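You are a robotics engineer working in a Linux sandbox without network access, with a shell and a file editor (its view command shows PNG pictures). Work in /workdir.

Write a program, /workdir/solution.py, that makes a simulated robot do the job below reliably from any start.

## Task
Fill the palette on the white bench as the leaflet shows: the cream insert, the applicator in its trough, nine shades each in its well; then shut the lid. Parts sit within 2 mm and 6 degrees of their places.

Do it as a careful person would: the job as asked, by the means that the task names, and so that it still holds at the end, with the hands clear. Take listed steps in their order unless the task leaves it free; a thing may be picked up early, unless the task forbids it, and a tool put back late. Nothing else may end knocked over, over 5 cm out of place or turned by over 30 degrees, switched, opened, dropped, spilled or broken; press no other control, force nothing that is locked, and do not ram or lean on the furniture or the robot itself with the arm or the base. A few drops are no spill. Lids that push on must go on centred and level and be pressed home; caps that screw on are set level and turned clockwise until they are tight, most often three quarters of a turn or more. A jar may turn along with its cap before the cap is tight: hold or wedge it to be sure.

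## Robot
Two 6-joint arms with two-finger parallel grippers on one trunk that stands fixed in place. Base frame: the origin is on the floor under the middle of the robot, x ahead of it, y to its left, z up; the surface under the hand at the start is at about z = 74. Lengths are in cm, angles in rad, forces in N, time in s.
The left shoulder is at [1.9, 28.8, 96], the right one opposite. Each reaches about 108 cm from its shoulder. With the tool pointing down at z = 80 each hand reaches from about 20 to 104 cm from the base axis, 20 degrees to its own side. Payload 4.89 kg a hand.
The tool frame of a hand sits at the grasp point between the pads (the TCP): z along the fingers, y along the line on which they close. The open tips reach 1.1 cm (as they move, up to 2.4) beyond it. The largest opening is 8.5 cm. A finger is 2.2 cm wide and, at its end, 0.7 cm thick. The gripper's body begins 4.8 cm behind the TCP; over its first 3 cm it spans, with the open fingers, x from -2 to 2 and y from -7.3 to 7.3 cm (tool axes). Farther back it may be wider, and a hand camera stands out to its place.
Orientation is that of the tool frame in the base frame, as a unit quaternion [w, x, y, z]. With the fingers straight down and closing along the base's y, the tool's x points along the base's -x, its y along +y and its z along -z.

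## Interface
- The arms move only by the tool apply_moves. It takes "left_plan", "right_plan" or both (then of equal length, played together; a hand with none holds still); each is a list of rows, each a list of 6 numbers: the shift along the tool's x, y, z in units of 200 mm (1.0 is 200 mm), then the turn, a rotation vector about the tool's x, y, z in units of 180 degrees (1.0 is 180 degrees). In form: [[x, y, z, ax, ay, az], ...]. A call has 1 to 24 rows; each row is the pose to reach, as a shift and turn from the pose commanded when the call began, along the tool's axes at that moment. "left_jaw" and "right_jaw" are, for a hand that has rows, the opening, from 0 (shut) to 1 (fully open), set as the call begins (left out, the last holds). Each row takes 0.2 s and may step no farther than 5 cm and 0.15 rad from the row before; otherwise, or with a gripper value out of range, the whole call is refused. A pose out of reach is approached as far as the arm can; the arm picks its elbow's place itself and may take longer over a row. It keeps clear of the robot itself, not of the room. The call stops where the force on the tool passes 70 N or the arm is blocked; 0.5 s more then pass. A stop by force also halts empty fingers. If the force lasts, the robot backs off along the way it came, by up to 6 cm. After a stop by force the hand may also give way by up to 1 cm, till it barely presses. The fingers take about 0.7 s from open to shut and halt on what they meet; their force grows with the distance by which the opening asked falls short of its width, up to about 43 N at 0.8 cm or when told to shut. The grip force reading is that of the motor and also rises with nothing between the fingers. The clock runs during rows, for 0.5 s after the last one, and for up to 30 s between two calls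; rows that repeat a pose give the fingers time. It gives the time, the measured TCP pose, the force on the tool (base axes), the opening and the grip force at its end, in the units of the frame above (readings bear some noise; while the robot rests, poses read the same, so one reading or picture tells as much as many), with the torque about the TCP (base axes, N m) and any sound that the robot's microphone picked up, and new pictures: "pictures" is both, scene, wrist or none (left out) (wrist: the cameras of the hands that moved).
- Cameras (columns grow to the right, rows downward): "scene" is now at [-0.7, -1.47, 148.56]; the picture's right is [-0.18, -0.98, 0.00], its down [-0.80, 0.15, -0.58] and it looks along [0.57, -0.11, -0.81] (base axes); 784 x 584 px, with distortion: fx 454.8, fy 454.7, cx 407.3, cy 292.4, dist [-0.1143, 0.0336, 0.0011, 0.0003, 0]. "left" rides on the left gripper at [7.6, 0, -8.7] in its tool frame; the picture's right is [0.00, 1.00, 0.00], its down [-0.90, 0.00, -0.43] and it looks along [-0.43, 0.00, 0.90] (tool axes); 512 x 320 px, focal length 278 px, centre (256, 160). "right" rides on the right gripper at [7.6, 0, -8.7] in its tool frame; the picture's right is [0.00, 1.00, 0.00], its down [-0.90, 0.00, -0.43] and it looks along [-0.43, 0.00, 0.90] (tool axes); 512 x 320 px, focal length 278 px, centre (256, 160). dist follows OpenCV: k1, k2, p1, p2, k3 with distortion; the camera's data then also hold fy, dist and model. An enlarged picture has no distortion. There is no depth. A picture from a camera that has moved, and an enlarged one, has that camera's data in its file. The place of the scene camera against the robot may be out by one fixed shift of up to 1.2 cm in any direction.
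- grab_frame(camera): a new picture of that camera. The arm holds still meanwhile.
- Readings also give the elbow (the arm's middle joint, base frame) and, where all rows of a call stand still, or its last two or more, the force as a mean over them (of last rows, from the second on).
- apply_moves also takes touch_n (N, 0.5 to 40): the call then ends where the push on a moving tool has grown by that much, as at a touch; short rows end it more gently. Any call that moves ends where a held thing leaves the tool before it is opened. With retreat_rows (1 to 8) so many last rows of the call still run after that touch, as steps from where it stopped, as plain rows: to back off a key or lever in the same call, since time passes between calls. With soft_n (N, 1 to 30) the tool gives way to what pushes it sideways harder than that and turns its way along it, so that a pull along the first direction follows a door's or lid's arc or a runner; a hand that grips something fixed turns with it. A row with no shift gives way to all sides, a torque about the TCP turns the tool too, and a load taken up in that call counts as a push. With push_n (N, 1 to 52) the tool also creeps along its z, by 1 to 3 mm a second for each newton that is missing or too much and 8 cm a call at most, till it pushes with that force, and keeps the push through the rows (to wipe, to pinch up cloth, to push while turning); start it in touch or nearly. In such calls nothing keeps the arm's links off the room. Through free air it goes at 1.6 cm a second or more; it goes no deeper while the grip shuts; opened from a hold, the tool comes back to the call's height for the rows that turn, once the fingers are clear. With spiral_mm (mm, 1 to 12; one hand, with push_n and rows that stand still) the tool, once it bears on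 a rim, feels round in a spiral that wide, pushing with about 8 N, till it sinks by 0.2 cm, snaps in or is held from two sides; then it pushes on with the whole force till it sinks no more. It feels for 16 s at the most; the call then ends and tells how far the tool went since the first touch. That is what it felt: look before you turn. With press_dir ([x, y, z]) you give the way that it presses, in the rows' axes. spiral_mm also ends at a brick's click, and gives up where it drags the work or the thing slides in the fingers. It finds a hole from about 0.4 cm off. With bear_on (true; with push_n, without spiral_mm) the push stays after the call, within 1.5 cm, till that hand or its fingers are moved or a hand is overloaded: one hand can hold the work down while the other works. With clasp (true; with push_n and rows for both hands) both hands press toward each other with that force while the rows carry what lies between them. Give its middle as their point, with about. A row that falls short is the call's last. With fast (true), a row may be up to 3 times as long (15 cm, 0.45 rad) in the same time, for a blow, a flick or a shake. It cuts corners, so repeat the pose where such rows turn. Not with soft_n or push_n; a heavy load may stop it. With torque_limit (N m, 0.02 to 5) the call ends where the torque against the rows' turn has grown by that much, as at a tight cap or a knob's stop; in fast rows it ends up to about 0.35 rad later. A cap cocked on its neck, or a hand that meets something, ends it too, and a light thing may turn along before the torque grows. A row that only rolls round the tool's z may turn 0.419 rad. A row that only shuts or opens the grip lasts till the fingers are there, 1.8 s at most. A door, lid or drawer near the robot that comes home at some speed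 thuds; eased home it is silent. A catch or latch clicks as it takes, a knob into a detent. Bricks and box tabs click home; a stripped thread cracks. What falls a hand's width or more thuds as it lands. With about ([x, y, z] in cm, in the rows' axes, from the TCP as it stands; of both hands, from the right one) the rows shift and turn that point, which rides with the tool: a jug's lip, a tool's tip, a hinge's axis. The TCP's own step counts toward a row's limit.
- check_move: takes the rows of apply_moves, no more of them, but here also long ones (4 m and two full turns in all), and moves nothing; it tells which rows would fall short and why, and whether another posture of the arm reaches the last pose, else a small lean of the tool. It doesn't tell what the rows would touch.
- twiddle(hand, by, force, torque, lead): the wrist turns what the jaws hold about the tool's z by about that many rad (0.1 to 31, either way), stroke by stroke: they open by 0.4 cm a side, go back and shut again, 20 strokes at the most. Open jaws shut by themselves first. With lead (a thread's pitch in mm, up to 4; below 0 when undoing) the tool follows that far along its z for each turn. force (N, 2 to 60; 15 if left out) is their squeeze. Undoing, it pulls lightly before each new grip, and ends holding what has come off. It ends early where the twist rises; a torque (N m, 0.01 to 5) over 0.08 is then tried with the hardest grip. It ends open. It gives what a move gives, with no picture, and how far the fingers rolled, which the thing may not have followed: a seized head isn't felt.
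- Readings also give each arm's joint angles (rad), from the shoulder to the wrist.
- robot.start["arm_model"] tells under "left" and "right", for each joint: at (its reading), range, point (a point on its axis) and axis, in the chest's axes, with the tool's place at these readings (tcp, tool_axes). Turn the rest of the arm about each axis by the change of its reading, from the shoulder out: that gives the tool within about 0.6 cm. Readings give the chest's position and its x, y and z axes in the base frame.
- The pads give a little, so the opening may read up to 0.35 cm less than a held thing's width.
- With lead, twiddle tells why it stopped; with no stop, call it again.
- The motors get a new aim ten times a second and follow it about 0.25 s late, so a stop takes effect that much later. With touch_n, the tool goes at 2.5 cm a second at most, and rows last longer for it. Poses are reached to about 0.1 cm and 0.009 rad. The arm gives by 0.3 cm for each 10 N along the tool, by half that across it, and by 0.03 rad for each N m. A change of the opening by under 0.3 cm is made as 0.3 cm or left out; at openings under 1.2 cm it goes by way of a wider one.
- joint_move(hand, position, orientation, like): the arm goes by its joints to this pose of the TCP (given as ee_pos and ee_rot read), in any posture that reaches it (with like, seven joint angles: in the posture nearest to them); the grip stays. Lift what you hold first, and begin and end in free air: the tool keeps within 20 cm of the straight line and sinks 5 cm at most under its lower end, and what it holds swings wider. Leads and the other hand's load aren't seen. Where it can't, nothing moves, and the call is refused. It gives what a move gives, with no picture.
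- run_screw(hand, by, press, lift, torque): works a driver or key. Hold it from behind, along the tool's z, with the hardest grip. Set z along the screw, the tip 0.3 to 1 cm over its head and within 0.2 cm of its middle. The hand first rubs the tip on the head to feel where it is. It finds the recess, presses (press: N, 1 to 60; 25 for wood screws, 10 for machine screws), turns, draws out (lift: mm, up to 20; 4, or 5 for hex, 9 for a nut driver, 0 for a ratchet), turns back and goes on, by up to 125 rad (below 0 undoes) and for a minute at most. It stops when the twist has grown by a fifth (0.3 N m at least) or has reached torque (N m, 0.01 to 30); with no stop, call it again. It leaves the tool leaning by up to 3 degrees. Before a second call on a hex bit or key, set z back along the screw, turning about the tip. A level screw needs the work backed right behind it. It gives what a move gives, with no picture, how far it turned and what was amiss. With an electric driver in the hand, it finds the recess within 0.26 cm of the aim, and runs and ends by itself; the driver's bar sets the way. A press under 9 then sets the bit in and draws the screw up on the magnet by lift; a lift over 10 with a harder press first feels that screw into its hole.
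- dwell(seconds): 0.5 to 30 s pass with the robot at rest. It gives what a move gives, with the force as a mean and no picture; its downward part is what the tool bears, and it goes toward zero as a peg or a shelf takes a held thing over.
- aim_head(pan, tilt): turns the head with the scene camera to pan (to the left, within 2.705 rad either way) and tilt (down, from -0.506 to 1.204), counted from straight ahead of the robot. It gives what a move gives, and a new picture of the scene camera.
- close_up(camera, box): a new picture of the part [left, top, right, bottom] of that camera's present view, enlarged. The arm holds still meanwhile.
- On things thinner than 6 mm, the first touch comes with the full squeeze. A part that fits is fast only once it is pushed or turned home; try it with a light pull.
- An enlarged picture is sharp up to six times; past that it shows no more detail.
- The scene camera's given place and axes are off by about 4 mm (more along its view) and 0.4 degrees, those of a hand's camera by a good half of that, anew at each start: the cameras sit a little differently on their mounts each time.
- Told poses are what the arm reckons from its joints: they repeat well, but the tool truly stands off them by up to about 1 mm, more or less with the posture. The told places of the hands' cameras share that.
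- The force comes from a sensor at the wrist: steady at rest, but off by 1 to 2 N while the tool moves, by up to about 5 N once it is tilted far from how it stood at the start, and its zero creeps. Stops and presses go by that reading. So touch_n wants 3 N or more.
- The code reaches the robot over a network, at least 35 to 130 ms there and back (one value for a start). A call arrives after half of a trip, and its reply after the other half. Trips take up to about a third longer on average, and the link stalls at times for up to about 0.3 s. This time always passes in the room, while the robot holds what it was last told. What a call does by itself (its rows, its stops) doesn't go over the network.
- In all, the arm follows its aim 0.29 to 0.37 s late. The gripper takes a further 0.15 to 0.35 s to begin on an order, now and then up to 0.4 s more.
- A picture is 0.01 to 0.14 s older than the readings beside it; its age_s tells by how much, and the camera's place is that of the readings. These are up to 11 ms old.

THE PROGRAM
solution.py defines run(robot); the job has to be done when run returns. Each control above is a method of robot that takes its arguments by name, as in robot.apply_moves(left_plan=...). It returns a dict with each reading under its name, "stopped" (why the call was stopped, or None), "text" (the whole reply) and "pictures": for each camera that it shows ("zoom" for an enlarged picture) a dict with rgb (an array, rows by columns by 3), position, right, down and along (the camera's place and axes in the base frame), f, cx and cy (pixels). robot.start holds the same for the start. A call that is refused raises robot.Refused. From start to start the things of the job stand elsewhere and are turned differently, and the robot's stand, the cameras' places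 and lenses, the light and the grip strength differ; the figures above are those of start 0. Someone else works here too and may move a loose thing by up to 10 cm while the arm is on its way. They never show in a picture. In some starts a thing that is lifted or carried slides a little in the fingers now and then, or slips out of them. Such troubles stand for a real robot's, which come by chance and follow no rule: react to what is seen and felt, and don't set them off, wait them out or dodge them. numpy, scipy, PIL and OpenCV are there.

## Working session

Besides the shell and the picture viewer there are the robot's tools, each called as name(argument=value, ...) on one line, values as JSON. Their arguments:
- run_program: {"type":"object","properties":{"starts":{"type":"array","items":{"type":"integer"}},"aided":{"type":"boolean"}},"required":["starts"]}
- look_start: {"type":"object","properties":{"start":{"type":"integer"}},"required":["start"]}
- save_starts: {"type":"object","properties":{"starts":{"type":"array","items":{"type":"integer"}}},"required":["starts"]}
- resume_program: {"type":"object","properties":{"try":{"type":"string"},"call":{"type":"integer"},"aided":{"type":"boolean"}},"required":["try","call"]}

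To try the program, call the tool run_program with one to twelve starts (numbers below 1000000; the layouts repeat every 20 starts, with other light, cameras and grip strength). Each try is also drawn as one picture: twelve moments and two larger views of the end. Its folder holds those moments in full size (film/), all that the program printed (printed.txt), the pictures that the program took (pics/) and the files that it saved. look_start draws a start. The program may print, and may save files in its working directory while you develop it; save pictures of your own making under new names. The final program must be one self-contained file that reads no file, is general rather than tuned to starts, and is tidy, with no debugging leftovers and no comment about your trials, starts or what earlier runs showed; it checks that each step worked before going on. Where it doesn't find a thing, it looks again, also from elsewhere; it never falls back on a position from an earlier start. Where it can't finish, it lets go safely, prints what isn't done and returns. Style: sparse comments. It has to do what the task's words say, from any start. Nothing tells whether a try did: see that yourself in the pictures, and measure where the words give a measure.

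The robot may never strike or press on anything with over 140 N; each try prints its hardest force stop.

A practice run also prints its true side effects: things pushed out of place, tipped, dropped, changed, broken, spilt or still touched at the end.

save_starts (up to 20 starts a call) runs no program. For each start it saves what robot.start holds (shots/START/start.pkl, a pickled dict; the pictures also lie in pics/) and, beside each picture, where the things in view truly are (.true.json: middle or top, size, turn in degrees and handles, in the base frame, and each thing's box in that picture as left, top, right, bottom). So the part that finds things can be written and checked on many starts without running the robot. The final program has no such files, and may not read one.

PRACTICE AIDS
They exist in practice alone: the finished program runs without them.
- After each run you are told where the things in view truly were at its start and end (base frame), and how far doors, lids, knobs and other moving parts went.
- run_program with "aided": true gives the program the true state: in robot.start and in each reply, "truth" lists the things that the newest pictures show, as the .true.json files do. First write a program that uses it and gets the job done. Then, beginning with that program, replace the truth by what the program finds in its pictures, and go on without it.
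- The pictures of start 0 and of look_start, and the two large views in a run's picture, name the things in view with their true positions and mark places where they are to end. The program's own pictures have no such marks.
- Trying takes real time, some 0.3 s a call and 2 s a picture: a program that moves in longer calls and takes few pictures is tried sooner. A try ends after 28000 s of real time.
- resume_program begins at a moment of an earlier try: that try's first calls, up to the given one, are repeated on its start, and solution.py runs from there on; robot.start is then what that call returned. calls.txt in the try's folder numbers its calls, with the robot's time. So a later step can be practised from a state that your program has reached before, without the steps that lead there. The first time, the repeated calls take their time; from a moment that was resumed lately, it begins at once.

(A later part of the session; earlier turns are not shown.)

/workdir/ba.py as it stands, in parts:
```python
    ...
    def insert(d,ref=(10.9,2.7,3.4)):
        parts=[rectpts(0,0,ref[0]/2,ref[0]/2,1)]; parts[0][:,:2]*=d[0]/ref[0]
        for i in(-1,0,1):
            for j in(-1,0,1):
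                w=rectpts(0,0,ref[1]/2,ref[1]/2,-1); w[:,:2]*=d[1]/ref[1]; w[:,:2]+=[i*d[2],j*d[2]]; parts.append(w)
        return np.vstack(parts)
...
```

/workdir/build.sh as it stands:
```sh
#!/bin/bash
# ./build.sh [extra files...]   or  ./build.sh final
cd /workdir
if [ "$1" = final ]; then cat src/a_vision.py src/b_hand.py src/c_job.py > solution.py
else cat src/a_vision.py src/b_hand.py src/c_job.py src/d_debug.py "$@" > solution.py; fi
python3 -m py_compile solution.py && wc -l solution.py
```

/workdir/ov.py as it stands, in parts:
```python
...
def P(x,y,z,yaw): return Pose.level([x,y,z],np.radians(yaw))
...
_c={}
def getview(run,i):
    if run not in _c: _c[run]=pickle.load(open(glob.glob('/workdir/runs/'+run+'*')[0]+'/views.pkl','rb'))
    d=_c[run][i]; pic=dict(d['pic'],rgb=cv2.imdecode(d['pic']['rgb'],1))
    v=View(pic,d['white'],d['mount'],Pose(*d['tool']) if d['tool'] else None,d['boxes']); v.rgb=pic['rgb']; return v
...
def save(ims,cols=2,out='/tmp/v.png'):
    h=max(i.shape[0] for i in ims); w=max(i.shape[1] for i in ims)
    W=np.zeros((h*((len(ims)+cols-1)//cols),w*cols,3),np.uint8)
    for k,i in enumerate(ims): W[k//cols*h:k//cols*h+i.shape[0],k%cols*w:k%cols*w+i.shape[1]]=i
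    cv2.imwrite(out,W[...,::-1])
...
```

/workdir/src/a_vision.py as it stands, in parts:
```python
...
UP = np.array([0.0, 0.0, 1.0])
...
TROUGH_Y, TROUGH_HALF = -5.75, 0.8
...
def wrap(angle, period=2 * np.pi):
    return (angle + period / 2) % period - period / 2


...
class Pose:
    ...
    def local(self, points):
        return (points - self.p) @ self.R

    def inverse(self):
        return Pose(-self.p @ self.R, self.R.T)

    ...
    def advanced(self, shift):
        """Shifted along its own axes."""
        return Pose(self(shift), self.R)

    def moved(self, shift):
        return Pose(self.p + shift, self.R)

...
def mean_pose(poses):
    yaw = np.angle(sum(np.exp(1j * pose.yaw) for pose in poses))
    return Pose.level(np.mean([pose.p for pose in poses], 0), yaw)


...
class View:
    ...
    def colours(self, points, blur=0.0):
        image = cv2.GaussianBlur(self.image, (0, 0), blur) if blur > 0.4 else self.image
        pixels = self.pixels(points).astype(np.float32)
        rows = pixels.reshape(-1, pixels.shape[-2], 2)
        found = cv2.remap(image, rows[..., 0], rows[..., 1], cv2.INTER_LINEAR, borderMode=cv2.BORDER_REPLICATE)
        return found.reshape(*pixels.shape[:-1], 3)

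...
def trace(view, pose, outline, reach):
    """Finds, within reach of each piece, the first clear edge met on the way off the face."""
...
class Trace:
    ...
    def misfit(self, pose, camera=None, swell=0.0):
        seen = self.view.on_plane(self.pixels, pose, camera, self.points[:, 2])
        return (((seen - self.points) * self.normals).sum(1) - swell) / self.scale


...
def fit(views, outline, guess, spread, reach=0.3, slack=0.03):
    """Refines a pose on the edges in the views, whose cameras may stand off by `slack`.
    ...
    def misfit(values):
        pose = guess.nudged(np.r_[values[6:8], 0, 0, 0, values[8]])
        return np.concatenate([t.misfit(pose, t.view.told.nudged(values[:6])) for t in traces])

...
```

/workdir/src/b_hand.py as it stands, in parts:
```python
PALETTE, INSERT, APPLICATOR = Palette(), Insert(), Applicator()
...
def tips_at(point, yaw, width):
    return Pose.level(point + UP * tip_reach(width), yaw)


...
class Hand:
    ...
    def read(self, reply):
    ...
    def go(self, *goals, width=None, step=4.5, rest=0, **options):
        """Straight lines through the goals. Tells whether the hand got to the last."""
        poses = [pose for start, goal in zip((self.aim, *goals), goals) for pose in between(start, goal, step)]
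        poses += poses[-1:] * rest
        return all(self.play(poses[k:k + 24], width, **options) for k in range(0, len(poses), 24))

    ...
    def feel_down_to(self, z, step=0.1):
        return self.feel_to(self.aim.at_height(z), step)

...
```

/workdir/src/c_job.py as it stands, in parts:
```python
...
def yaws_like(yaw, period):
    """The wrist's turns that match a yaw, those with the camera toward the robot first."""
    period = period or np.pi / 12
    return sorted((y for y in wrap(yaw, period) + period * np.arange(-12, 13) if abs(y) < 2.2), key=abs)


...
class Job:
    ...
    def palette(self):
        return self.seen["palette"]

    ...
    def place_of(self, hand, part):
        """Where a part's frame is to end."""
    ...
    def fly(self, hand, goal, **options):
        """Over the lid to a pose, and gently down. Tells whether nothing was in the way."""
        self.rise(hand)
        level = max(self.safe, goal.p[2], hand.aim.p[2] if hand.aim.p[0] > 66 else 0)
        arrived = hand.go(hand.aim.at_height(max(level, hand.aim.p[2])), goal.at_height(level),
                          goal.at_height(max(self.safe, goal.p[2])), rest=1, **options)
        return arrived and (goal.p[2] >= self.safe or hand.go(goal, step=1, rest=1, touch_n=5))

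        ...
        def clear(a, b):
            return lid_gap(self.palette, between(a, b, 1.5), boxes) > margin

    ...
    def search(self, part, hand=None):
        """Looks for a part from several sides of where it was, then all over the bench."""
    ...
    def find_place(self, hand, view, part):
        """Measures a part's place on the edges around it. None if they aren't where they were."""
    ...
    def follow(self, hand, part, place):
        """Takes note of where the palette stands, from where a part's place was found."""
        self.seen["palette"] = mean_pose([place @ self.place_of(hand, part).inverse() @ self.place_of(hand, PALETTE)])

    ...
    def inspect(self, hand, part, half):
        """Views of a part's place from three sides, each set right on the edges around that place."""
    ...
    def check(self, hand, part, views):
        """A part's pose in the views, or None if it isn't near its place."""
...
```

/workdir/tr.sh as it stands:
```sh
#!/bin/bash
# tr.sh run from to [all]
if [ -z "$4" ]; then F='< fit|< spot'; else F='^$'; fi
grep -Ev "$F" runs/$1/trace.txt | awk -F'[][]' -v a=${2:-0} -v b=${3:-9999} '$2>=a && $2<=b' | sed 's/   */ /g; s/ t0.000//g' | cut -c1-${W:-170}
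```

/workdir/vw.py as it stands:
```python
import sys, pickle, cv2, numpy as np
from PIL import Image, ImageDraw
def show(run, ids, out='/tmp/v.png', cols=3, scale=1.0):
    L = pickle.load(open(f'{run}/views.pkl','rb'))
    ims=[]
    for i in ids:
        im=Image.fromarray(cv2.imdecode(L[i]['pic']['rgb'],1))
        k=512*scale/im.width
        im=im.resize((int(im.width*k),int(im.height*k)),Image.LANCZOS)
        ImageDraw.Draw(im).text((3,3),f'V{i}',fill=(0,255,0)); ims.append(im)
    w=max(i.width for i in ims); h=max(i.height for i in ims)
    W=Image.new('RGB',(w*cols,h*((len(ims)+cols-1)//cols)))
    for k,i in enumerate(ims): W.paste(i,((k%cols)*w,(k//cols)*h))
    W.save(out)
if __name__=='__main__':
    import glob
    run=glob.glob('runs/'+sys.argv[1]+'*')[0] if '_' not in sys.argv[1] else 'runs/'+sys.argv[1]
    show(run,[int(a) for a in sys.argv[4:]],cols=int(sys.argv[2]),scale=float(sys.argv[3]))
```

```bash
cd /workdir && W=190 ./tr.sh 029_start6 0 110 | head -60
```

```text
[2] > survey (palette insert applicator ivory peach lemon pink coral marigold lilac berry cocoa)
[8] > lies_there applicator <55.88 23.50 75.40 y92.0>
[12] < lies_there -> True
[12] < survey -> True
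[12] > fill insert False
[13] > prepare right
[15] < measure_palette right -> V8
[18] < feel_to right <44.58 -3.40 76.69 y4.0 t0.001> 0.10 -> True
[18] < touch_front right 0.00 -> 75.13
[28] < calibrate ((V9 <50.33 -2.73 75.13 y-84.0>) (V10 <50.33 -3.30 75.13 y-84.0>) (V11 <50.33 -3.30 75.13 y-88.0>) (V12 <50.33 -2.73 75.13 y-88.0>)) <50.33 -3.01 75.13 y-86.0> -> ([ 0.018 0
[28] < prepare -> None
[28] > locate right insert -1.47 False
[30] < locate -> (V13)
[33] < measure insert (V13 V14) (<54.77 -32.40 75.55 y4.8 t0.010>) -> (<54.78 -32.38 75.56 y4.8 t0.008> 1.00)
[33] < on_perch right insert V14 <54.78 -32.38 75.56 y4.8 t0.008> -> <54.79 -32.36 75.55 y4.8 t0.002>
[35] < feel_to right <54.79 -32.36 77.12 y-85.2> -> False
[36] jaw 3.65 -> 4.03 17.60 lift 0.80 <54.80 -32.33 77.11 y-85.2 t0.002>
[36] < grip right insert <54.79 -32.36 75.55 y4.8 t0.002> <54.79 -32.36 77.12 y-85.2> 0.27 -> <0.03 0.00 -1.56 y-0.0 t0.004>
[37] < route right <51.50 -2.94 78.76 y3.9> arr -> (<52.87 -15.87 78.76 y-85.2> <52.87 -15.87 78.76 y3.9> <51.50 -2.94 78.76 y3.9>)
[38] !! stopped in row 5 (right hand): the held thing left the tool; the commanded pose is now the measured one
[39] < put_in right insert <0.03 0.00 -1.56 y-0.0 t0.004> -> None
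[40] jaw 5.20 -> 5.27 0.10 lift 0.50 <53.51 -21.26 78.78 y-85.4 t0.006>
[40] > locate right insert -1.49 True
[47] < measure insert (V15 V16 V17) (<54.04 -23.65 74.43 y3.0> <54.01 -23.34 75.03 y3.0> <53.98 -23.02 75.63 y3.0> <54.04 -23.48 74.43 y3.0 t0.150> <54.01 -23.17 75.03 y3.0 t0.150> <53.98 -2
[47] < locate -> (V15 V16 V17)
[51] < measure insert (V15 V16 V17 V18) (<53.94 -23.29 74.90 y4.3 t0.101>) -> (<53.95 -23.27 74.89 y4.4 t0.103> 0.74)
[51] < on_perch right insert V18 <53.95 -23.27 74.89 y4.4 t0.103> -> <53.95 -23.27 74.89 y4.4 t0.103>
[53] < feel_to right <53.94 -23.11 76.45 y-85.6 t0.103> -> False
[54] jaw 3.65 -> 4.09 17.10 lift 5.60 <53.94 -23.09 76.66 y-85.8 t0.096>
[54] < grip right insert <53.95 -23.27 74.89 y4.4 t0.103> <53.94 -23.11 76.45 y-85.6 t0.103> 0.27 -> <0.01 0.00 -1.78 y-0.0 t0.007>
[55] < route right <51.52 -2.94 78.75 y3.9> arr -> (<52.87 -15.87 79.11 y-85.8> <52.87 -15.87 79.11 y3.9> <51.52 -2.94 78.75 y3.9>)
[60] < in_hand right V19 insert <0.01 0.00 -1.78 y-0.0 t0.007> -> <0.10 0.16 -1.78 y-0.1 t0.001>
[60] TRUE held insert [ 3.522 0.058 -1.789] tilt 0 est <0.10 0.16 -1.78 y-0.1 t0.001>
[61] < find_place right V20 insert -> None
[65] < measure_palette right arr -> V21
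[68] < route right <49.36 -0.31 78.76 y-33.2> arr -> (<49.36 -0.31 78.76 y-33.2>)
[71] < in_hand right V22 insert <0.10 0.16 -1.78 y-0.1 t0.001> -> <0.04 0.15 -1.79 y-0.2 t0.005>
[71] TRUE held insert [ 3.522 0.01 -1.825] tilt 0 est <0.04 0.15 -1.79 y-0.2 t0.005>
[72] < find_place right V23 insert -> <49.54 -0.20 74.95 y-33.4>
[76] < feel_to right <49.43 -0.29 77.46 y-33.1 t0.003> 0.15 -> False
[78] settle 2 [-0.01 0.002 -0.014 -0.005 0.003 -0.002]
[79] < in_hand right V25 insert <0.04 0.15 -1.79 y-0.2 t0.005> -> <0.02 0.16 -1.80 y-0.2 t0.004>
[79] TRUE held insert [ 3.57 -0.054 -1.729] tilt 1 est <0.02 0.16 -1.80 y-0.2 t0.004>
[80] < find_place right V26 insert -> <49.53 -0.22 74.95 y-33.4>
[81] < feel_to right <49.43 -0.30 76.88 y-33.2 t0.003> 0.10 -> True
[82] jaw 4.50 -> 4.50 0.10 lift 0.50 <49.42 -0.31 77.18 y-33.1 t0.008>
[82] < put_in right insert <0.01 0.00 -1.78 y-0.0 t0.007> -> None
[90] < find_place right V27 insert -> <49.54 -0.26 74.95 y-33.3 t0.001>
[90] < find_place right V28 insert -> <49.52 -0.27 74.94 y-33.4>
[90] < find_place right V29 insert -> <49.55 -0.26 74.96 y-33.3>
[90] < measure insert (V27 V28 V29) (<49.54 -0.26 74.95 y-33.3>) (0.20 0.20 0.30 0.10 0.10 0.05) 0.20 0.01 -> (<49.57 -0.28 75.12 y-33.1 t0.058> 0.75)
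[90] < measure insert (V27 V28 V29) (<49.54 -0.26 75.15 y57.0> <49.54 -0.26 75.15 y57.0> <49.37 -0.26 75.15 y57.0>) (0.30 0.30 0.60 0.20 0.20 0.10) 0.30 0.01 -> (<49.57 -0.28 75.12 y56.9 t0.
[90] < check right insert (V27 V28 V29) -> <49.57 -0.28 75.12 y-33.1 t0.058>
[90] < is_seated right insert <49.57 -0.28 75.12 y-33.1 t0.058> -> False
[90] > locate right insert -0.58 True
[96] < measure insert (V30 V31 V32) (<52.51 -1.87 74.43 y57.0> <52.41 -2.08 75.03 y57.0> <52.32 -2.29 75.63 y57.0> <52.51 -1.87 74.43 y57.0 t0.150> <52.41 -2.08 75.03 y57.0 t0.150> <52.32 -2
[96] < locate -> (V30 V31 V32)
[99] < measure insert (V30 V31 V32 V33) (<52.39 -2.14 75.31 y56.9 t0.055>) -> (<52.38 -2.16 75.32 y56.9 t0.056> 1.00)
[99] < on_perch right insert V33 <52.38 -2.16 75.32 y56.9 t0.056> -> <52.38 -2.16 75.32 y56.9 t0.056>
[101] < feel_to right <52.43 -2.20 76.89 y56.9 t0.056> -> False
```

```bash
cd /workdir && cat > ap.py <<'EOF'
import sys,glob,re
for d in sorted(sum([glob.glob('runs/'+a+'*') for a in sys.argv[1:]],[])):
    try: L=open(d+'/trace.txt').read().splitlines()
    except: continue
    o=[]
    for l in L:
        if m:=re.search(r'< grip +(\w+) applicator.*-> <(\S+) (\S+) (\S+)',l): o.append('grip %s %s'%(m[2],m[4]))
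        if m:=re.search(r'TRUE held applicator \[ *(\S+) +(\S+) +(\S+) *\].*est <(\S+) (\S+) (\S+) y(\S+)',l): o.append('T %.2f,%.2f,%.2f E %s,%s,%s'%(float(m[1]),float(m[2]),float(m[3]),m[4],m[5],m[6]))
    if o: print(d[5:].replace('_start','_'),' | '.join(o[:3]))
EOF
python3 ap.py 016 021 029; python3 vw.py 029_start11 2 1.0 33 34 37 39
```

```text
016_11 grip -0.01 -1.87 | T 0.09,-0.05,-1.76 E 0.03,-0.05,-1.87 | T 0.03,-0.05,-1.78 E 0.01,-0.04,-1.87
016_13 grip 0.04 -1.86 | T 0.09,0.02,-1.85 E 0.03,0.04,-1.86 | T 0.05,0.02,-1.85 E 0.01,0.09,-1.86
016_14 grip -0.02 -1.85 | T 0.02,-0.13,-1.74 E 0.04,-0.07,-1.85 | T 0.05,-0.01,-1.76 E -0.03,-0.05,-1.85
016_8 grip -0.01 -1.84 | T -0.12,0.04,-1.73 E -0.05,0.04,-1.84 | T -0.08,-0.04,-1.73 E -0.04,0.03,-1.84
021_11 grip 0.00 -1.88 | T 0.02,-0.06,-1.81 E -0.01,-0.03,-1.87 | T 0.10,-0.07,-1.84 E -0.01,-0.04,-1.87
021_12 grip 0.02 -1.85 | T 0.07,0.00,-1.80 E 0.02,0.02,-1.67 | T 0.05,0.01,-1.73 E 0.05,0.02,-1.67
021_14 grip -0.03 -1.88 | T -0.01,-0.06,-1.84 E -0.00,-0.00,-1.87 | T 0.02,-0.06,-1.78 E -0.02,-0.00,-1.87
021_16 grip 0.02 -1.84 | T 0.01,0.00,-1.77 E 0.09,-0.03,-1.83 | T -0.01,-0.03,-1.76 E 0.08,-0.04,-1.83
021_17 grip -0.06 -1.85 | T -0.03,0.03,-1.82 E -0.04,-0.07,-1.85 | T 0.03,0.08,-1.78 E -0.04,-0.06,-1.85
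029_11 grip -0.02 -1.85 | T 0.02,0.02,-1.85 E -0.11,-0.06,-1.85 | T 0.02,-0.05,-1.88 E -0.15,-0.04,-1.85
029_12 grip 0.04 -1.86 | T 0.09,-0.04,-1.76 E 0.12,0.01,-1.86 | T 0.04,-0.04,-1.80 E 0.11,0.01,-1.86
029_14 grip -0.03 -1.83 | T 0.01,-0.04,-1.78 E -0.04,-0.05,-1.83 | T 0.01,-0.03,-1.79 E 0.01,-0.06,-1.83
029_18 grip 0.02 -1.85 | T 0.01,-0.01,-1.82 E 0.04,0.01,-1.85 | T 0.02,-0.01,-1.80 E 0.07,0.02,-1.85
029_19 grip 0.06 -1.83 | T 0.01,0.01,-1.83 E 0.03,-0.03,-1.83 | T 0.04,0.01,-1.77 E 0.06,-0.02,-1.82
029_4 grip -0.02 -1.89 | T -0.05,-0.01,-1.81 E -0.02,0.02,-1.89 | T -0.03,-0.09,-1.82 E 0.00,0.01,-1.89
029_5 grip -0.03 -1.84 | T -0.11,-0.03,-1.72 E -0.06,-0.00,-1.83 | T -0.15,-0.06,-1.75 E -0.10,0.01,-1.83
029_6 grip 0.00 -1.86 | T -0.10,-0.00,-1.85 E 0.01,0.01,-1.86 | T -0.02,0.03,-1.87 E -0.01,-0.00,-1.86
```

View /tmp/v.png

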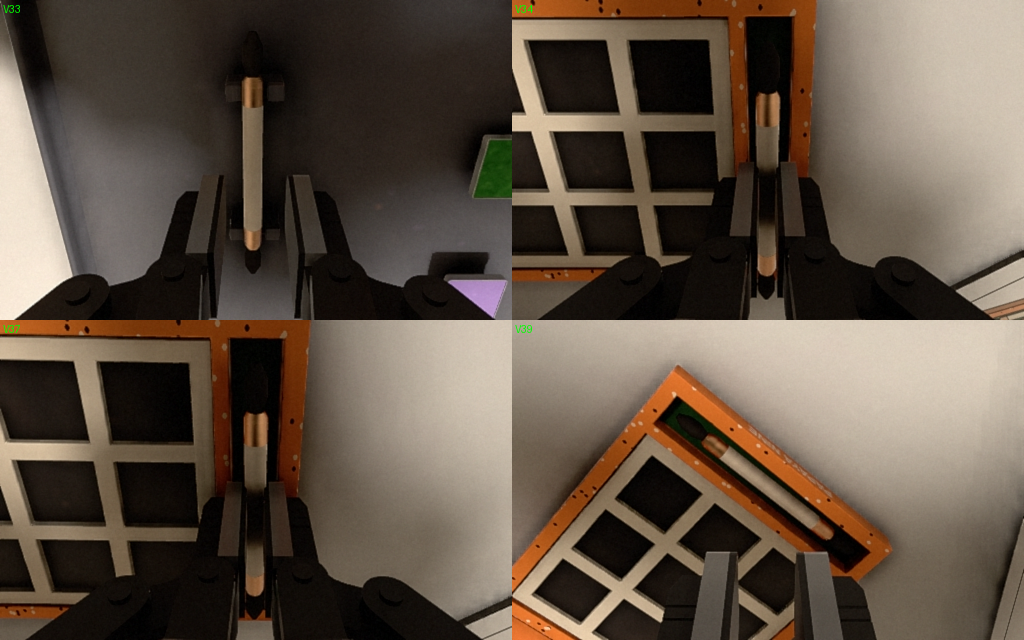

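```bash
cd /workdir && cat ov.py | head -40; cat > /tmp/t.py <<'EOF'
import sys; sys.path.insert(0,'/workdir')
from ov import *
import re
for run in ['029_start11','029_start12','029_start5','029_start4','021_start16','029_start18']:
    L=open('runs/%s/trace.txt'%run).read()
    for m in list(re.finditer(r'in_hand +\w+ V(\d+) applicator <(\S+) (\S+) (\S+) y(\S+) t\S+> -> <(\S+) (\S+) (\S+) y(\S+)',L))[:2]:
        v=getview(run,int(m[1])); held=P(float(m[6]),float(m[7]),float(m[8]),float(m[9]))
        pose=v.tool@held
        t=trace(v,pose,APPLICATOR.outline,0.25)
        e=t.misfit(pose)*t.scale
        print(run,m[1],m[6],' '.join('%+.1f:%+.2f'%(p[0],x*n[0]) for p,n,x in sorted(zip(map(tuple,t.points),map(tuple,t.normals),e)) if abs(n[0])>.5))
EOF
python3 /tmp/t.py
```

```text
import pickle, cv2, numpy as np, glob, sys
src=''.join(open('/workdir/src/'+f).read() for f in ('a_vision.py','b_hand.py','c_job.py'))
exec(src, globals())
np.set_printoptions(suppress=True, linewidth=200, precision=3)
def P(x,y,z,yaw): return Pose.level([x,y,z],np.radians(yaw))
def fmt(v): return '<%.2f %.2f %.2f y%.1f t%.3f>' % (*v.p, np.degrees(v.yaw), v.tilt)
_c={}
def getview(run,i):
    if run not in _c: _c[run]=pickle.load(open(glob.glob('/workdir/runs/'+run+'*')[0]+'/views.pkl','rb'))
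    d=_c[run][i]; pic=dict(d['pic'],rgb=cv2.imdecode(d['pic']['rgb'],1))
    v=View(pic,d['white'],d['mount'],Pose(*d['tool']) if d['tool'] else None,d['boxes']); v.rgb=pic['rgb']; return v
def draw(view,poses,outline,traces=(),k=2,gain=1.0):
    im=cv2.resize(np.clip(view.rgb*gain,0,255).astype(np.uint8),None,fx=k,fy=k,interpolation=cv2.INTER_CUBIC)
    for pose,col in zip(poses,[(0,255,0),(0,255,255),(255,0,255)]):
        for p in view.pixels(pose(outline.points[:,::4].reshape(-1,3))):
            cv2.circle(im,tuple(int(round(x)) for x in (p+.5)*k-.5),1,col,-1)
    for t in traces:
        for p in t.pixels: cv2.drawMarker(im,tuple(int(round(x)) for x in (p+.5)*k-.5),(255,255,255),cv2.MARKER_TILTED_CROSS,7)
    return im
def save(ims,cols=2,out='/tmp/v.png'):
    h=max(i.shape[0] for i in ims); w=max(i.shape[1] for i in ims)
    W=np.zeros((h*((len(ims)+cols-1)//cols),w*cols,3),np.uint8)
    for k,i in enumerate(ims): W[k//cols*h:k//cols*h+i.shape[0],k%cols*w:k%cols*w+i.shape[1]]=i
    cv2.imwrite(out,W[...,::-1])
BY={p.name:p for p in PANS+[INSERT,APPLICATOR,PALETTE]}
029_start11 34 -0.11 -3.6:+0.03 -3.6:+0.02 -2.6:+0.04 -2.6:+0.03 +2.6:-0.08 +2.6:-0.03 +3.6:-0.05 +3.6:-0.04
029_start11 37 -0.15 -3.6:+0.03 -3.6:+0.02 -2.6:+0.03 -2.6:+0.03 +2.6:-0.05 +2.6:-0.02 +3.6:-0.07 +3.6:-0.05
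029_start12 34 0.12 -3.6:-0.03 -3.6:-0.03 -2.6:+0.01 -2.6:+0.01 +2.6:+0.03 +2.6:+0.03 +3.6:+0.01 +3.6:+0.01
029_start12 37 0.11 -3.6:-0.02 -3.6:-0.02 -2.6:+0.02 -2.6:+0.02 +2.6:+0.00 +2.6:+0.05 +3.6:+0.02 +3.6:+0.03
029_start5 34 -0.06 -3.6:-0.02 -3.6:-0.02 -2.6:+0.00 -2.6:+0.00 +2.6:-0.04 +2.6:+0.03 +3.6:+0.00 +3.6:+0.01
029_start5 37 -0.10 -3.6:-0.01 -3.6:-0.01 -2.6:+0.01 -2.6:+0.01 +2.6:-0.06 +2.6:+0.02 +3.6:-0.01 +3.6:+0.00
029_start4 30 -0.02 -3.6:-0.01 -3.6:-0.00 -2.6:+0.02 -2.6:+0.02 +2.6:+0.01 +2.6:+0.01 +3.6:+0.01 +3.6:+0.01
029_start4 33 0.00 -3.6:-0.01 -3.6:-0.01 -2.6:+0.02 -2.6:+0.02 +2.6:+0.02 +2.6:+0.01 +3.6:+0.01 +3.6:+0.01
021_start16 38 0.09 -3.6:-0.04 -3.6:-0.04 -2.6:+0.01 -2.6:-0.00 +2.6:+0.01 +2.6:+0.02 +3.6:+0.03 +3.6:+0.04
021_start16 41 0.08 -3.6:-0.03 -3.6:-0.05 -2.6:+0.01 -2.6:+0.00 +2.6:+0.01 +2.6:+0.01 +3.6:+0.02 +3.6:+0.03
029_start18 34 0.04 -3.6:-0.00 -3.6:-0.00 -2.6:+0.02 -2.6:+0.02 +2.6:+0.02 +2.6:+0.01 +3.6:+0.02 +3.6:+0.02
029_start18 37 0.07 -3.6:-0.00 -3.6:-0.00 -2.6:+0.02 -2.6:+0.02 +2.6:+0.04 +2.6:+0.01 +3.6:+0.03 +3.6:+0.03
```

```bash
cd /workdir && cat > /tmp/t.py <<'EOF'
import sys; sys.path.insert(0,'/workdir')
from ov import *
from ov import _c
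import re
res=[]
for d in sorted(glob.glob('runs/016*')+glob.glob('runs/021*')+glob.glob('runs/029*')):
    L=open(d+'/trace.txt').read(); run=d[5:]
    g=re.search(r'< grip +(\w+) applicator.*-> <(\S+) (\S+) (\S+)',L)
    if not g: continue
    rows=[]
    for m in list(re.finditer(r'in_hand +\w+ V(\d+) applicator .*\n.*TRUE held applicator \[ *(\S+) +(\S+) +(\S+) *\]',L))[:2]:
        v=getview(run,int(m[1])); held=P(float(g[2]),float(g[3]),float(g[4]),0)
        r=[float(m[2]),float(m[4]),held.p[0]]
        for sp in [(0.06, 0.06, 0.01, 0.003, 0.01, 0.02),(0.06, 0.06, 0.1, 0.003, 0.01, 0.02),(0.1, 0.06, 0.2, 0.003, 0.003, 0.02)]:
            pose,share=fit([v],APPLICATOR.outline,v.tool@held,sp,0.2); h=v.tool.inverse()@pose; r+=[h.p[0],h.p[2]]
        rows.append(r)
    r=np.mean(rows,0); res.append(r); print(run,r.round(2)); _c.clear()
res=np.array(res)
for k in (2,3,5,7): e=res[:,k]-res[:,0]; print(k,e.mean().round(3),e.std().round(3),np.abs(e).max().round(2))
EOF
python3 /tmp/t.py
```

```text
016_start11 [ 0.06 -1.77 -0.01  0.02 -1.87 -0.04 -1.77 -0.09 -1.71]
016_start13 [ 0.07 -1.85  0.04  0.02 -1.86 -0.   -1.83 -0.02 -1.8 ]
016_start14 [ 0.03 -1.75 -0.02  0.   -1.85 -0.06 -1.76 -0.1  -1.7 ]
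016_start8 [-0.1  -1.73 -0.01 -0.04 -1.84 -0.06 -1.81 -0.1  -1.76]
021_start11 [ 0.06 -1.83  0.   -0.01 -1.88 -0.04 -1.83 -0.08 -1.77]
021_start12 [ 0.06 -1.76  0.02  0.15 -1.85  0.07 -1.72  0.07 -1.73]
021_start14 [ 0.01 -1.81 -0.03 -0.01 -1.88 -0.04 -1.84 -0.04 -1.84]
021_start16 [ 0.   -1.76  0.02  0.09 -1.84  0.03 -1.75  0.02 -1.74]
021_start17 [-0.   -1.8  -0.06 -0.04 -1.85 -0.08 -1.79 -0.09 -1.78]
029_start11 [ 0.02 -1.86 -0.02 -0.13 -1.85 -0.08 -1.92 -0.09 -1.91]
029_start12 [ 0.06 -1.78  0.04  0.12 -1.86  0.05 -1.76  0.04 -1.75]
029_start14 [ 0.01 -1.78 -0.03 -0.02 -1.83 -0.06 -1.77 -0.08 -1.74]
029_start18 [ 0.02 -1.81  0.02  0.06 -1.85  0.   -1.77 -0.03 -1.72]
029_start19 [ 0.02 -1.8   0.06  0.05 -1.83  0.02 -1.78 -0.02 -1.73]
029_start4 [-0.04 -1.81 -0.02 -0.01 -1.89 -0.04 -1.83 -0.05 -1.82]
029_start5 [-0.13 -1.74 -0.03 -0.08 -1.84 -0.09 -1.82 -0.13 -1.77]
029_start6 [-0.06 -1.86  0.   -0.   -1.86 -0.02 -1.84 -0.01 -1.85]
2 -0.006 0.052 0.1
3 0.006 0.062 0.15
5 -0.031 0.053 0.11
7 -0.051 0.06 0.15
```

```bash
cd /workdir && cat > /tmp/t.py <<'EOF'
import sys; sys.path.insert(0,'/workdir')
from ov import *
from ov import _c
import re
res=[]
PO=r'<(\S+) (\S+) (\S+) y([-\d.]+)[^>]*>'
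for d in sorted(glob.glob('runs/016*')+glob.glob('runs/021*')+glob.glob('runs/029*')):
    L=open(d+'/trace.txt').read(); run=d[5:]
    g=re.search(r'< grip +(\w+) applicator.*-> <(\S+) (\S+) (\S+)',L)
    if not g: continue
    pi=re.search(r'< put_in +\w+ applicator',L)
    m=list(re.finditer(r'in_hand +\w+ V(\d+) applicator .*-> '+PO,L[:pi.start()]))[-1]
    used=float(m[2])
    v=getview(run,int(m[1])); held=P(float(g[2]),float(g[3]),float(g[4]),0)
    a=re.search(r'< measure +applicator \(V[^)]*\) \('+PO,L[pi.end():]); b=re.search(r'< check +\w+ applicator.*-> '+PO,L[pi.end():])
    place=P(*map(float,a.groups())); pose=P(*map(float,b.groups()))
    e=(pose.p-place.p)@v.tool.R
    r=[e[0],e[1],e[0]+used-held.p[0]]
    for sp in [(0.06, 0.06, 0.05, 0.003, 0.01, 0.02),(0.06, 0.06, 0.1, 0.003, 0.01, 0.02),(0.03, 0.06, 0.1, 0.003, 0.01, 0.02)]:
        pose,share=fit([v],APPLICATOR.outline,v.tool@held,sp,0.2); h=v.tool.inverse()@pose; r+=[e[0]+used-h.p[0]]
    res.append(r); print(run,np.round(r,2)); _c.clear()
res=np.array(res); print(res.mean(0),res.std(0),np.abs(res).max(0))
EOF
python3 /tmp/t.py
```

```text
016_start11 [-0.03 -0.05 -0.01  0.    0.03  0.01]
016_start13 [-0.01  0.01 -0.03  0.01  0.02 -0.  ]
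016_start14 [0.   0.01 0.02 0.03 0.05 0.03]
016_start8 [-0.02 -0.01 -0.03  0.    0.02 -0.01]
021_start11 [-0.01  0.05 -0.02  0.    0.01 -0.01]
021_start12 [ 0.05 -0.02  0.08 -0.02  0.03  0.06]
021_start14 [-0.05 -0.02 -0.04 -0.04 -0.02 -0.03]
021_start16 [-0.1   0.   -0.04 -0.07 -0.04 -0.04]
021_start17 [-0.02  0.07 -0.    0.    0.01  0.01]
029_start11 [ 0.12  0.1  -0.01  0.1   0.07  0.03]
029_start12 [-0.06  0.04  0.04 -0.02  0.02  0.03]
029_start14 [-0.06  0.   -0.05 -0.03 -0.01 -0.03]
029_start18 [-0.03  0.04  0.02  0.    0.03  0.03]
029_start19 [-0.01 -0.02 -0.01 -0.    0.02  0.  ]
029_start4 [-0.01 -0.02  0.01  0.01  0.03  0.02]
029_start5 [-0.08  0.02 -0.15 -0.08 -0.08 -0.12]
029_start6 [-0.05  0.03 -0.08 -0.05 -0.05 -0.06]
[-0.022  0.014 -0.018 -0.01   0.009 -0.005] [0.05  0.037 0.049 0.039 0.037 0.041] [0.123 0.104 0.149 0.096 0.082 0.119]
```

```bash
cd /workdir && grep -E "calibrate" runs/029_start11/trace.txt | sed 's/.*-> //' ; grep -E "touch_front" runs/029_start11/trace.txt | head -3; sed -n 130,135p runs/029_start11/calls.txt | cut -c1-120
cat > exp/e6.py <<'EOF'
def experiment(robot):
    robot, job = mk(robot, SET, (67.85, -15.35, 142.5))
    hand = job.hands[0]; part = APPLICATOR
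    def meas():
        views = job.inspect(hand, part, 7); pose = job.check(hand, part, views); place = job.place_of(hand, part)
        print('err', place.local(pose.p).round(2), 'yaw %.1f' % np.degrees(wrap(pose.yaw - place.yaw, np.pi)), 'pal', job.palette.p.round(2), '%.1f' % np.degrees(job.palette.yaw))
        return pose, place
    for press, dx, dy in [(0.0, 0, 0.4), (0.1, 0, -0.4), (0.1, 0.25, 0), (0.2, -0.25, 0), (0.05, 0.25, 0), (0.1, 0, 0.4)]:
        pose, place = meas()
        yaw, opening = yaws_like(place.yaw, np.pi)[0], 3.4
        x, y, _ = place.local(pose.p)
        finger = np.clip(y - dy / 4, -0.3, 0.3)
        above = tips_at(place([x, finger - opening / 2 - 0.35, 1.2]), yaw, opening)
        job.fly(hand, above, width=opening); t = hand.feel_down_to(above.p[2] - 1.1, 0.06)
        p0 = hand.pose.p; f0 = hand.force
        hand.go(hand.aim.moved(-press * UP), rest=1); f1 = hand.force; p1 = hand.pose.p
        hand.go(hand.aim.moved(place.R @ [dx, dy, 0]), step=0.1, rest=1)
        print((press, dx, dy), t, 'tips-rim %.2f' % (hand.tips - hand.rim), f0, f1, hand.force, 'moved', ((hand.pose.p - p1) @ place.R).round(2))
    meas()
EOF
```

```text
([ 0.017 -0.     0.022  0.     0.001  0.004] <67.79 -15.22 75.15 y142.9 t0.000> 0.99)
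([-0.032 -0.346  0.25  -0.003  0.003  0.001] <67.75 -15.24 75.16 y142.5 t0.000> 1.00)
[18]   < touch_front  right 0.00 -> 75.15
[88]   < touch_front  left 0.00 -> 75.16
130 234.4 s apply_moves
131 234.5 s close_up
132 238.4 s apply_moves
133 238.4 s close_up
134 244.1 s apply_moves
135 249.2 s apply_moves
```

```bash
cd /workdir && sed -i '1i SET = dict(left=([-0.032, -0.346, 0.25, -0.003, 0.003, 0.001], 75.16, -0.04))' exp/e6.py && ./build.sh exp/base.py exp/e6.py
```

```text
1525 solution.py
```

resume_program(try="029_start11", call=133, aided=true)

```text
start 11: the program ran to its end; ended at 433 s after 86 calls; force stops 0; side effects: none; picture: runs/030_start11/film.png
truly, at the start (base frame, cm): papaya palette middle [67.8, -15.3, 74.6], turned 143.0 degrees; nine well insert middle [67.4, -42.2, 75.4], turned -91.0 degrees; square ivory matte pan middle [53.5, 26.1, 75.5], turned -98.0 degrees; round peach metallic pan middle [58.0, -42.0, 75.5], turned -91.0 degrees; square lemon shimmer pan middle [52.2, -35.0, 75.5], turned -91.0 degrees; square pink metallic pan middle [57.6, 11.8, 75.5], turned -98.0 degrees; round coral red matte pan middle [52.6, 19.4, 75.5], turned -98.0 degrees; square marigold satin pan middle [51.9, -48.6, 75.5], turned -91.0 degrees; square lilac matte pan middle [59.4, 25.3, 75.5], turned -98.0 degrees; round berry glitter pan middle [58.2, -35.2, 75.5], turned -91.0 degrees; round cocoa satin pan middle [51.7, 12.6, 75.5], turned -98.0 degrees; sponge applicator middle [68.1, 17.3, 75.6], turned 172.0 degrees; round cobalt metallic pan middle [52.0, -41.8, 75.5], turned -91.0 degrees; papaya palette lid middle [60.0, -25.6, 79.7], turned to 140.0 degrees (shut 0.0, open 140.0); square fern shimmer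 pan middle [58.5, 18.6, 75.5], turned -98.0 degrees; square lagoon matte pan middle [57.9, -48.7, 75.5], turned -91.0 degrees
truly, at the end (base frame, cm): papaya palette middle [67.8, -15.3, 74.6], turned 143.0 degrees; nine well insert middle [67.2, -16.1, 74.9], turned 143.0 degrees; round peach metallic pan middle [58.0, -42.0, 75.5], turned -91.0 degrees; square lemon shimmer pan middle [52.2, -35.0, 75.5], turned -91.0 degrees; square marigold satin pan middle [51.9, -48.6, 75.5], turned -91.0 degrees; round berry glitter pan middle [58.2, -35.2, 75.5], turned -91.0 degrees; round cocoa satin pan middle [51.7, 12.6, 75.5], turned -98.0 degrees; sponge applicator middle [71.4, -10.8, 74.7], turned 53.0 degrees; papaya palette lid middle [60.0, -25.6, 79.7], turned to 140.0 degrees (shut 0.0, open 140.0); leaflet middle [92.8, -21.4, 87.3], turned -88.0 degrees; right eyeshadow tray middle [61.6, -42.0, 74.6], turned -91.0 degrees; left eyeshadow tray middle [62.1, 18.1, 74.8], turned -98.0 degrees; round cobalt metallic pan middle [52.0, -41.8, 75.5], turned -91.0 degrees; square lagoon matte pan middle [57.9, -48.7, 75.5], turned -91.0 degrees
truly, parts that move: papaya palette lid turns from 0 (shut) to 140 (open) degrees: 140 at the start, 140 to 140 on the way, 140 at the end
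err [-0.13 -0.11  0.04] yaw 0.6 pal [ 67.71 -15.22  75.16] 142.5
(0.0, 0, 0.4) True tips-rim -0.10 [0.3, -0.2, 1.3] [0.3, 0.0, 0.8] [0.8, -0.2, 0.1] moved [-0.01  0.44  0.01]
err [-0.12 -0.12  0.04] yaw 0.6 pal [ 67.71 -15.22  75.16] 142.5
(0.1, 0, -0.4) True tips-rim -0.10 [0.3, -0.3, 1.2] [0.3, -0.3, 2.5] [0.9, 0.0, 3.2] moved [ 0.02 -0.36  0.03]
err [-0.11 -0.06 -0.  ] yaw -1.6 pal [ 67.72 -15.22  75.16] 142.4
(0.1, 0.25, 0) True tips-rim -0.12 [0.2, -0.6, 0.9] [0.3, 0.3, 2.8] [1.5, -1.0, 2.9] moved [0.21 0.04 0.  ]
err [-0.08  0.01 -0.01] yaw 0.6 pal [ 67.61 -15.17  75.16] 142.8
(0.2, -0.25, 0) True tips-rim -0.15 [-0.2, 0.4, 1.4] [-0.6, 0.6, 4.0] [-1.3, 1.0, 3.9] moved [-0.13  0.   -0.01]
err [-0.15 -0.17  0.01] yaw -0.6 pal [ 67.7  -15.23  75.16] 142.5
(0.05, 0.25, 0) True tips-rim -0.14 [0.4, -0.1, 1.3] [0.0, 0.0, 0.7] [0.6, -0.5, 3.0] moved [ 0.16 -0.01 -0.02]
err [-0.13 -0.   -0.01] yaw 0.5 pal [ 67.67 -15.22  75.16] 142.6
(0.1, 0, 0.4) True tips-rim -0.15 [0.6, 0.4, 0.9] [0.5, 0.0, 2.6] [1.5, -0.7, 2.7] moved [-0.01  0.43 -0.01]
err [-0.14 -0.11  0.04] yaw 0.7 pal [ 67.67 -15.2   75.15] 142.6
```

```bash
cd /workdir && cat > /tmp/t.py <<'EOF'
import sys; sys.path.insert(0,'/workdir')
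from ov import *
ims=[]
F=P(67.7,-15.22,74.66,142.5)
for i in range(2,23,3):
    v=getview('030_start11',i+1)
    xs=np.arange(-6,6,0.0125); ys=np.arange(-4.6,-6.9,-0.0125)
    pts=np.stack([*np.meshgrid(xs,ys),np.zeros((len(ys),len(xs)))],-1)
    ims.append((255*np.clip(v.colours(F(pts))/200,0,1)**0.55).astype(np.uint8)[30:-30])
save(ims,1)
EOF
python3 /tmp/t.py
```

```text
(no output)
```

View /tmp/v.png

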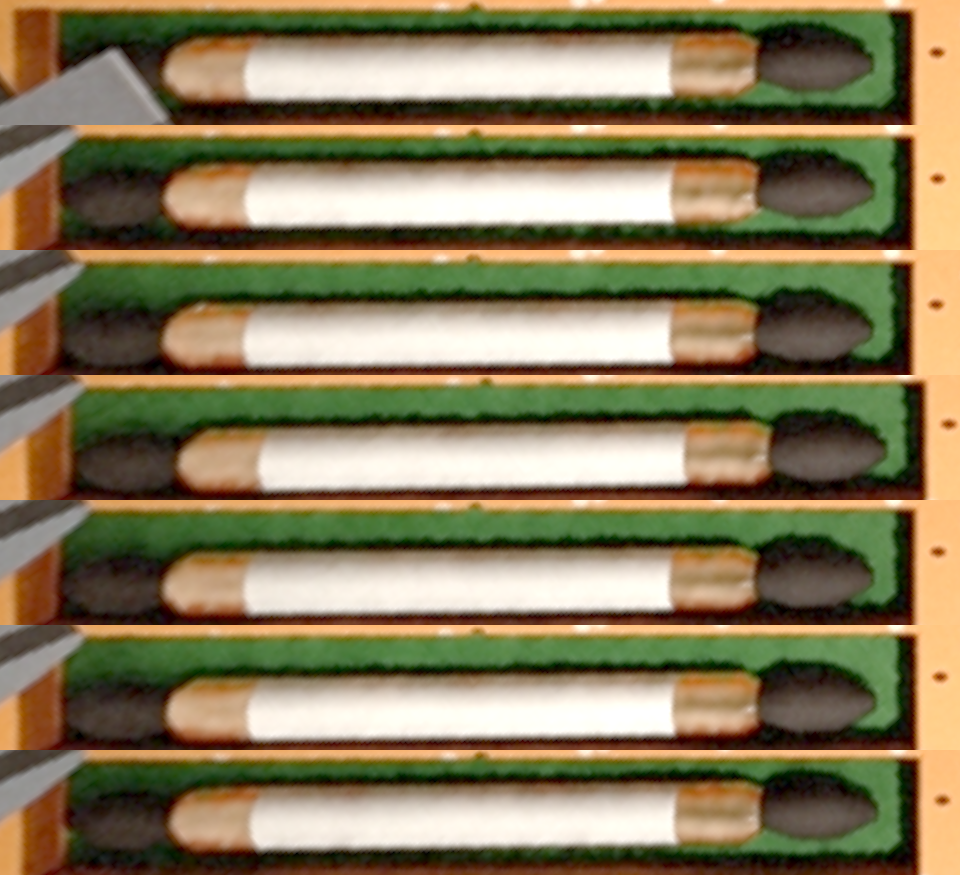

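```bash
cd /workdir && cat > /tmp/t.py <<'EOF'
import sys; sys.path.insert(0,'/workdir')
from ov import *
from ov import _c
import re
class H: pass
def setup(run, ids, palette, rim):
    job=Job.__new__(Job); job.seen={'palette':palette}; hand=H(); hand.rim=rim
    views=[getview(run,i) for i in ids]
    found={v:p for v in views if (p:=job.find_place(hand,v,APPLICATOR))}
    job.follow(hand,APPLICATOR,mean_pose(list(found.values())))
    for v,p in found.items(): v.camera=job.place_of(hand,APPLICATOR)@p.inverse()@v.camera
    return job,hand,list(found)
bed=copy.copy(APPLICATOR.outline); bed.contrast=cream_ends
def test(job,hand,views,tag):
    place=job.place_of(hand,APPLICATOR); old=job.check(hand,APPLICATOR,views)
    out=[]
    for y in (-0.3,0,0.3):
        p,s=fit(views,bed,place.advanced([0,y,0]),(0.2,0.2,0.01,0.001,0.001,0.03),0.3,0.005)
        out.append('%5.2f %5.2f y%4.1f s%.2f'%(*place.local(p.p)[:2],np.degrees(p.yaw-place.yaw),s))
    print(tag,place.local(old.p)[:2].round(2),' | '.join(out))
for i in range(2,23,3):
    test(*setup('030_start11',[i,i+1,i+2],P(67.7,-15.22,75.16,142.5),75.16),i)
PO=r'<(\S+) (\S+) (\S+) y([-\d.]+)[^>]*>'
for d in sorted(glob.glob('runs/021*')+glob.glob('runs/029*')):
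    L=open(d+'/trace.txt').read(); run=d[5:]
    a=re.search(r'< measure +applicator \(V(\d+) V(\d+) V(\d+)\) \('+PO+r'\) \(0.20',L)
    place=P(*map(float,a.groups()[3:])); pal=place.advanced([0,-TROUGH_Y,0.5])
    test(*setup(run,map(int,a.groups()[:3]),pal,pal.p[2]),run); _c.clear()
EOF
python3 /tmp/t.py
```

```text
2 [-0.13 -0.11] -0.12 -0.11 y 0.6 s0.89 | -0.12 -0.11 y 0.6 s0.89 | -0.12 -0.11 y 0.6 s0.89
5 [-0.12 -0.12] -0.12 -0.12 y 0.6 s0.85 | -0.12 -0.12 y 0.5 s0.85 | -0.12 -0.12 y 0.6 s0.85
8 [-0.1  -0.06] -0.12 -0.31 y 0.5 s0.75 | -0.12 -0.31 y 0.5 s0.75 | -0.21  0.02 y 0.2 s0.19
11 [-0.09  0.01] -0.11 -0.30 y 0.5 s0.74 | -0.11 -0.30 y 0.5 s0.72 | -0.10 -0.00 y 0.1 s0.36
14 [-0.16 -0.3 ] -0.15 -0.30 y 0.5 s0.71 | -0.15 -0.30 y 0.6 s0.71 | -0.14  0.23 y 4.1 s0.15
17 [-0.13  0.  ] -0.13 -0.30 y 0.6 s0.72 | -0.13 -0.30 y 0.6 s0.72 | -0.13  0.01 y 0.4 s0.33
20 [-0.14 -0.11] -0.14 -0.11 y 0.6 s0.85 | -0.14 -0.11 y 0.6 s0.85 | -0.14 -0.11 y 0.6 s0.85
021_start11 [ 0.01 -0.05]  0.00 -0.05 y-0.1 s0.84 |  0.00 -0.05 y-0.1 s0.84 |  0.00 -0.05 y-0.1 s0.84
021_start12 [ 0.05 -0.02]  0.05 -0.02 y-0.3 s1.00 |  0.05 -0.02 y-0.3 s1.00 |  0.05 -0.02 y-0.3 s1.00
021_start14 [0.05 0.03]  0.05  0.03 y-0.0 s0.82 |  0.05  0.03 y 0.0 s0.81 |  0.05  0.03 y 0.0 s0.83
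021_start16 [0.1 0. ]  0.10 -0.00 y-0.1 s0.68 |  0.10 -0.00 y-0.1 s0.68 |  0.10  0.00 y-0.1 s0.68
021_start17 [ 0.03 -0.07]  0.03 -0.06 y-0.2 s0.69 |  0.03 -0.06 y-0.2 s0.68 |  0.03 -0.06 y-0.2 s0.68
029_start11 [-0.12 -0.11] -0.12 -0.11 y 0.5 s0.84 | -0.12 -0.11 y 0.5 s0.84 | -0.12 -0.11 y 0.5 s0.84
029_start12 [-0.06  0.04] -0.06  0.04 y-0.2 s1.00 | -0.06  0.04 y-0.2 s1.00 | -0.06  0.04 y-0.2 s1.00
029_start14 [ 0.06 -0.01]  0.06 -0.00 y 0.1 s0.69 |  0.06  0.01 y 0.1 s0.71 |  0.06  0.01 y 0.1 s0.71
029_start18 [-0.03  0.04] -0.03  0.04 y-0.4 s0.86 | -0.03  0.04 y-0.4 s0.86 | -0.03  0.04 y-0.4 s0.86
029_start19 [-0.01 -0.02] -0.01 -0.02 y-0.4 s0.76 | -0.02  0.05 y-0.3 s0.71 | -0.02  0.05 y-0.3 s0.71
029_start4 [0.01 0.02]  0.01  0.02 y-0.1 s0.92 |  0.01  0.02 y-0.1 s0.92 |  0.01  0.02 y-0.1 s0.92
029_start5 [-0.08  0.02] -0.08  0.02 y 0.2 s0.87 | -0.08  0.02 y 0.2 s0.87 | -0.08  0.02 y 0.2 s0.87
029_start6 [-0.06  0.03] -0.06  0.03 y-0.1 s0.87 | -0.06  0.03 y-0.1 s0.87 | -0.06  0.03 y-0.1 s0.87
```

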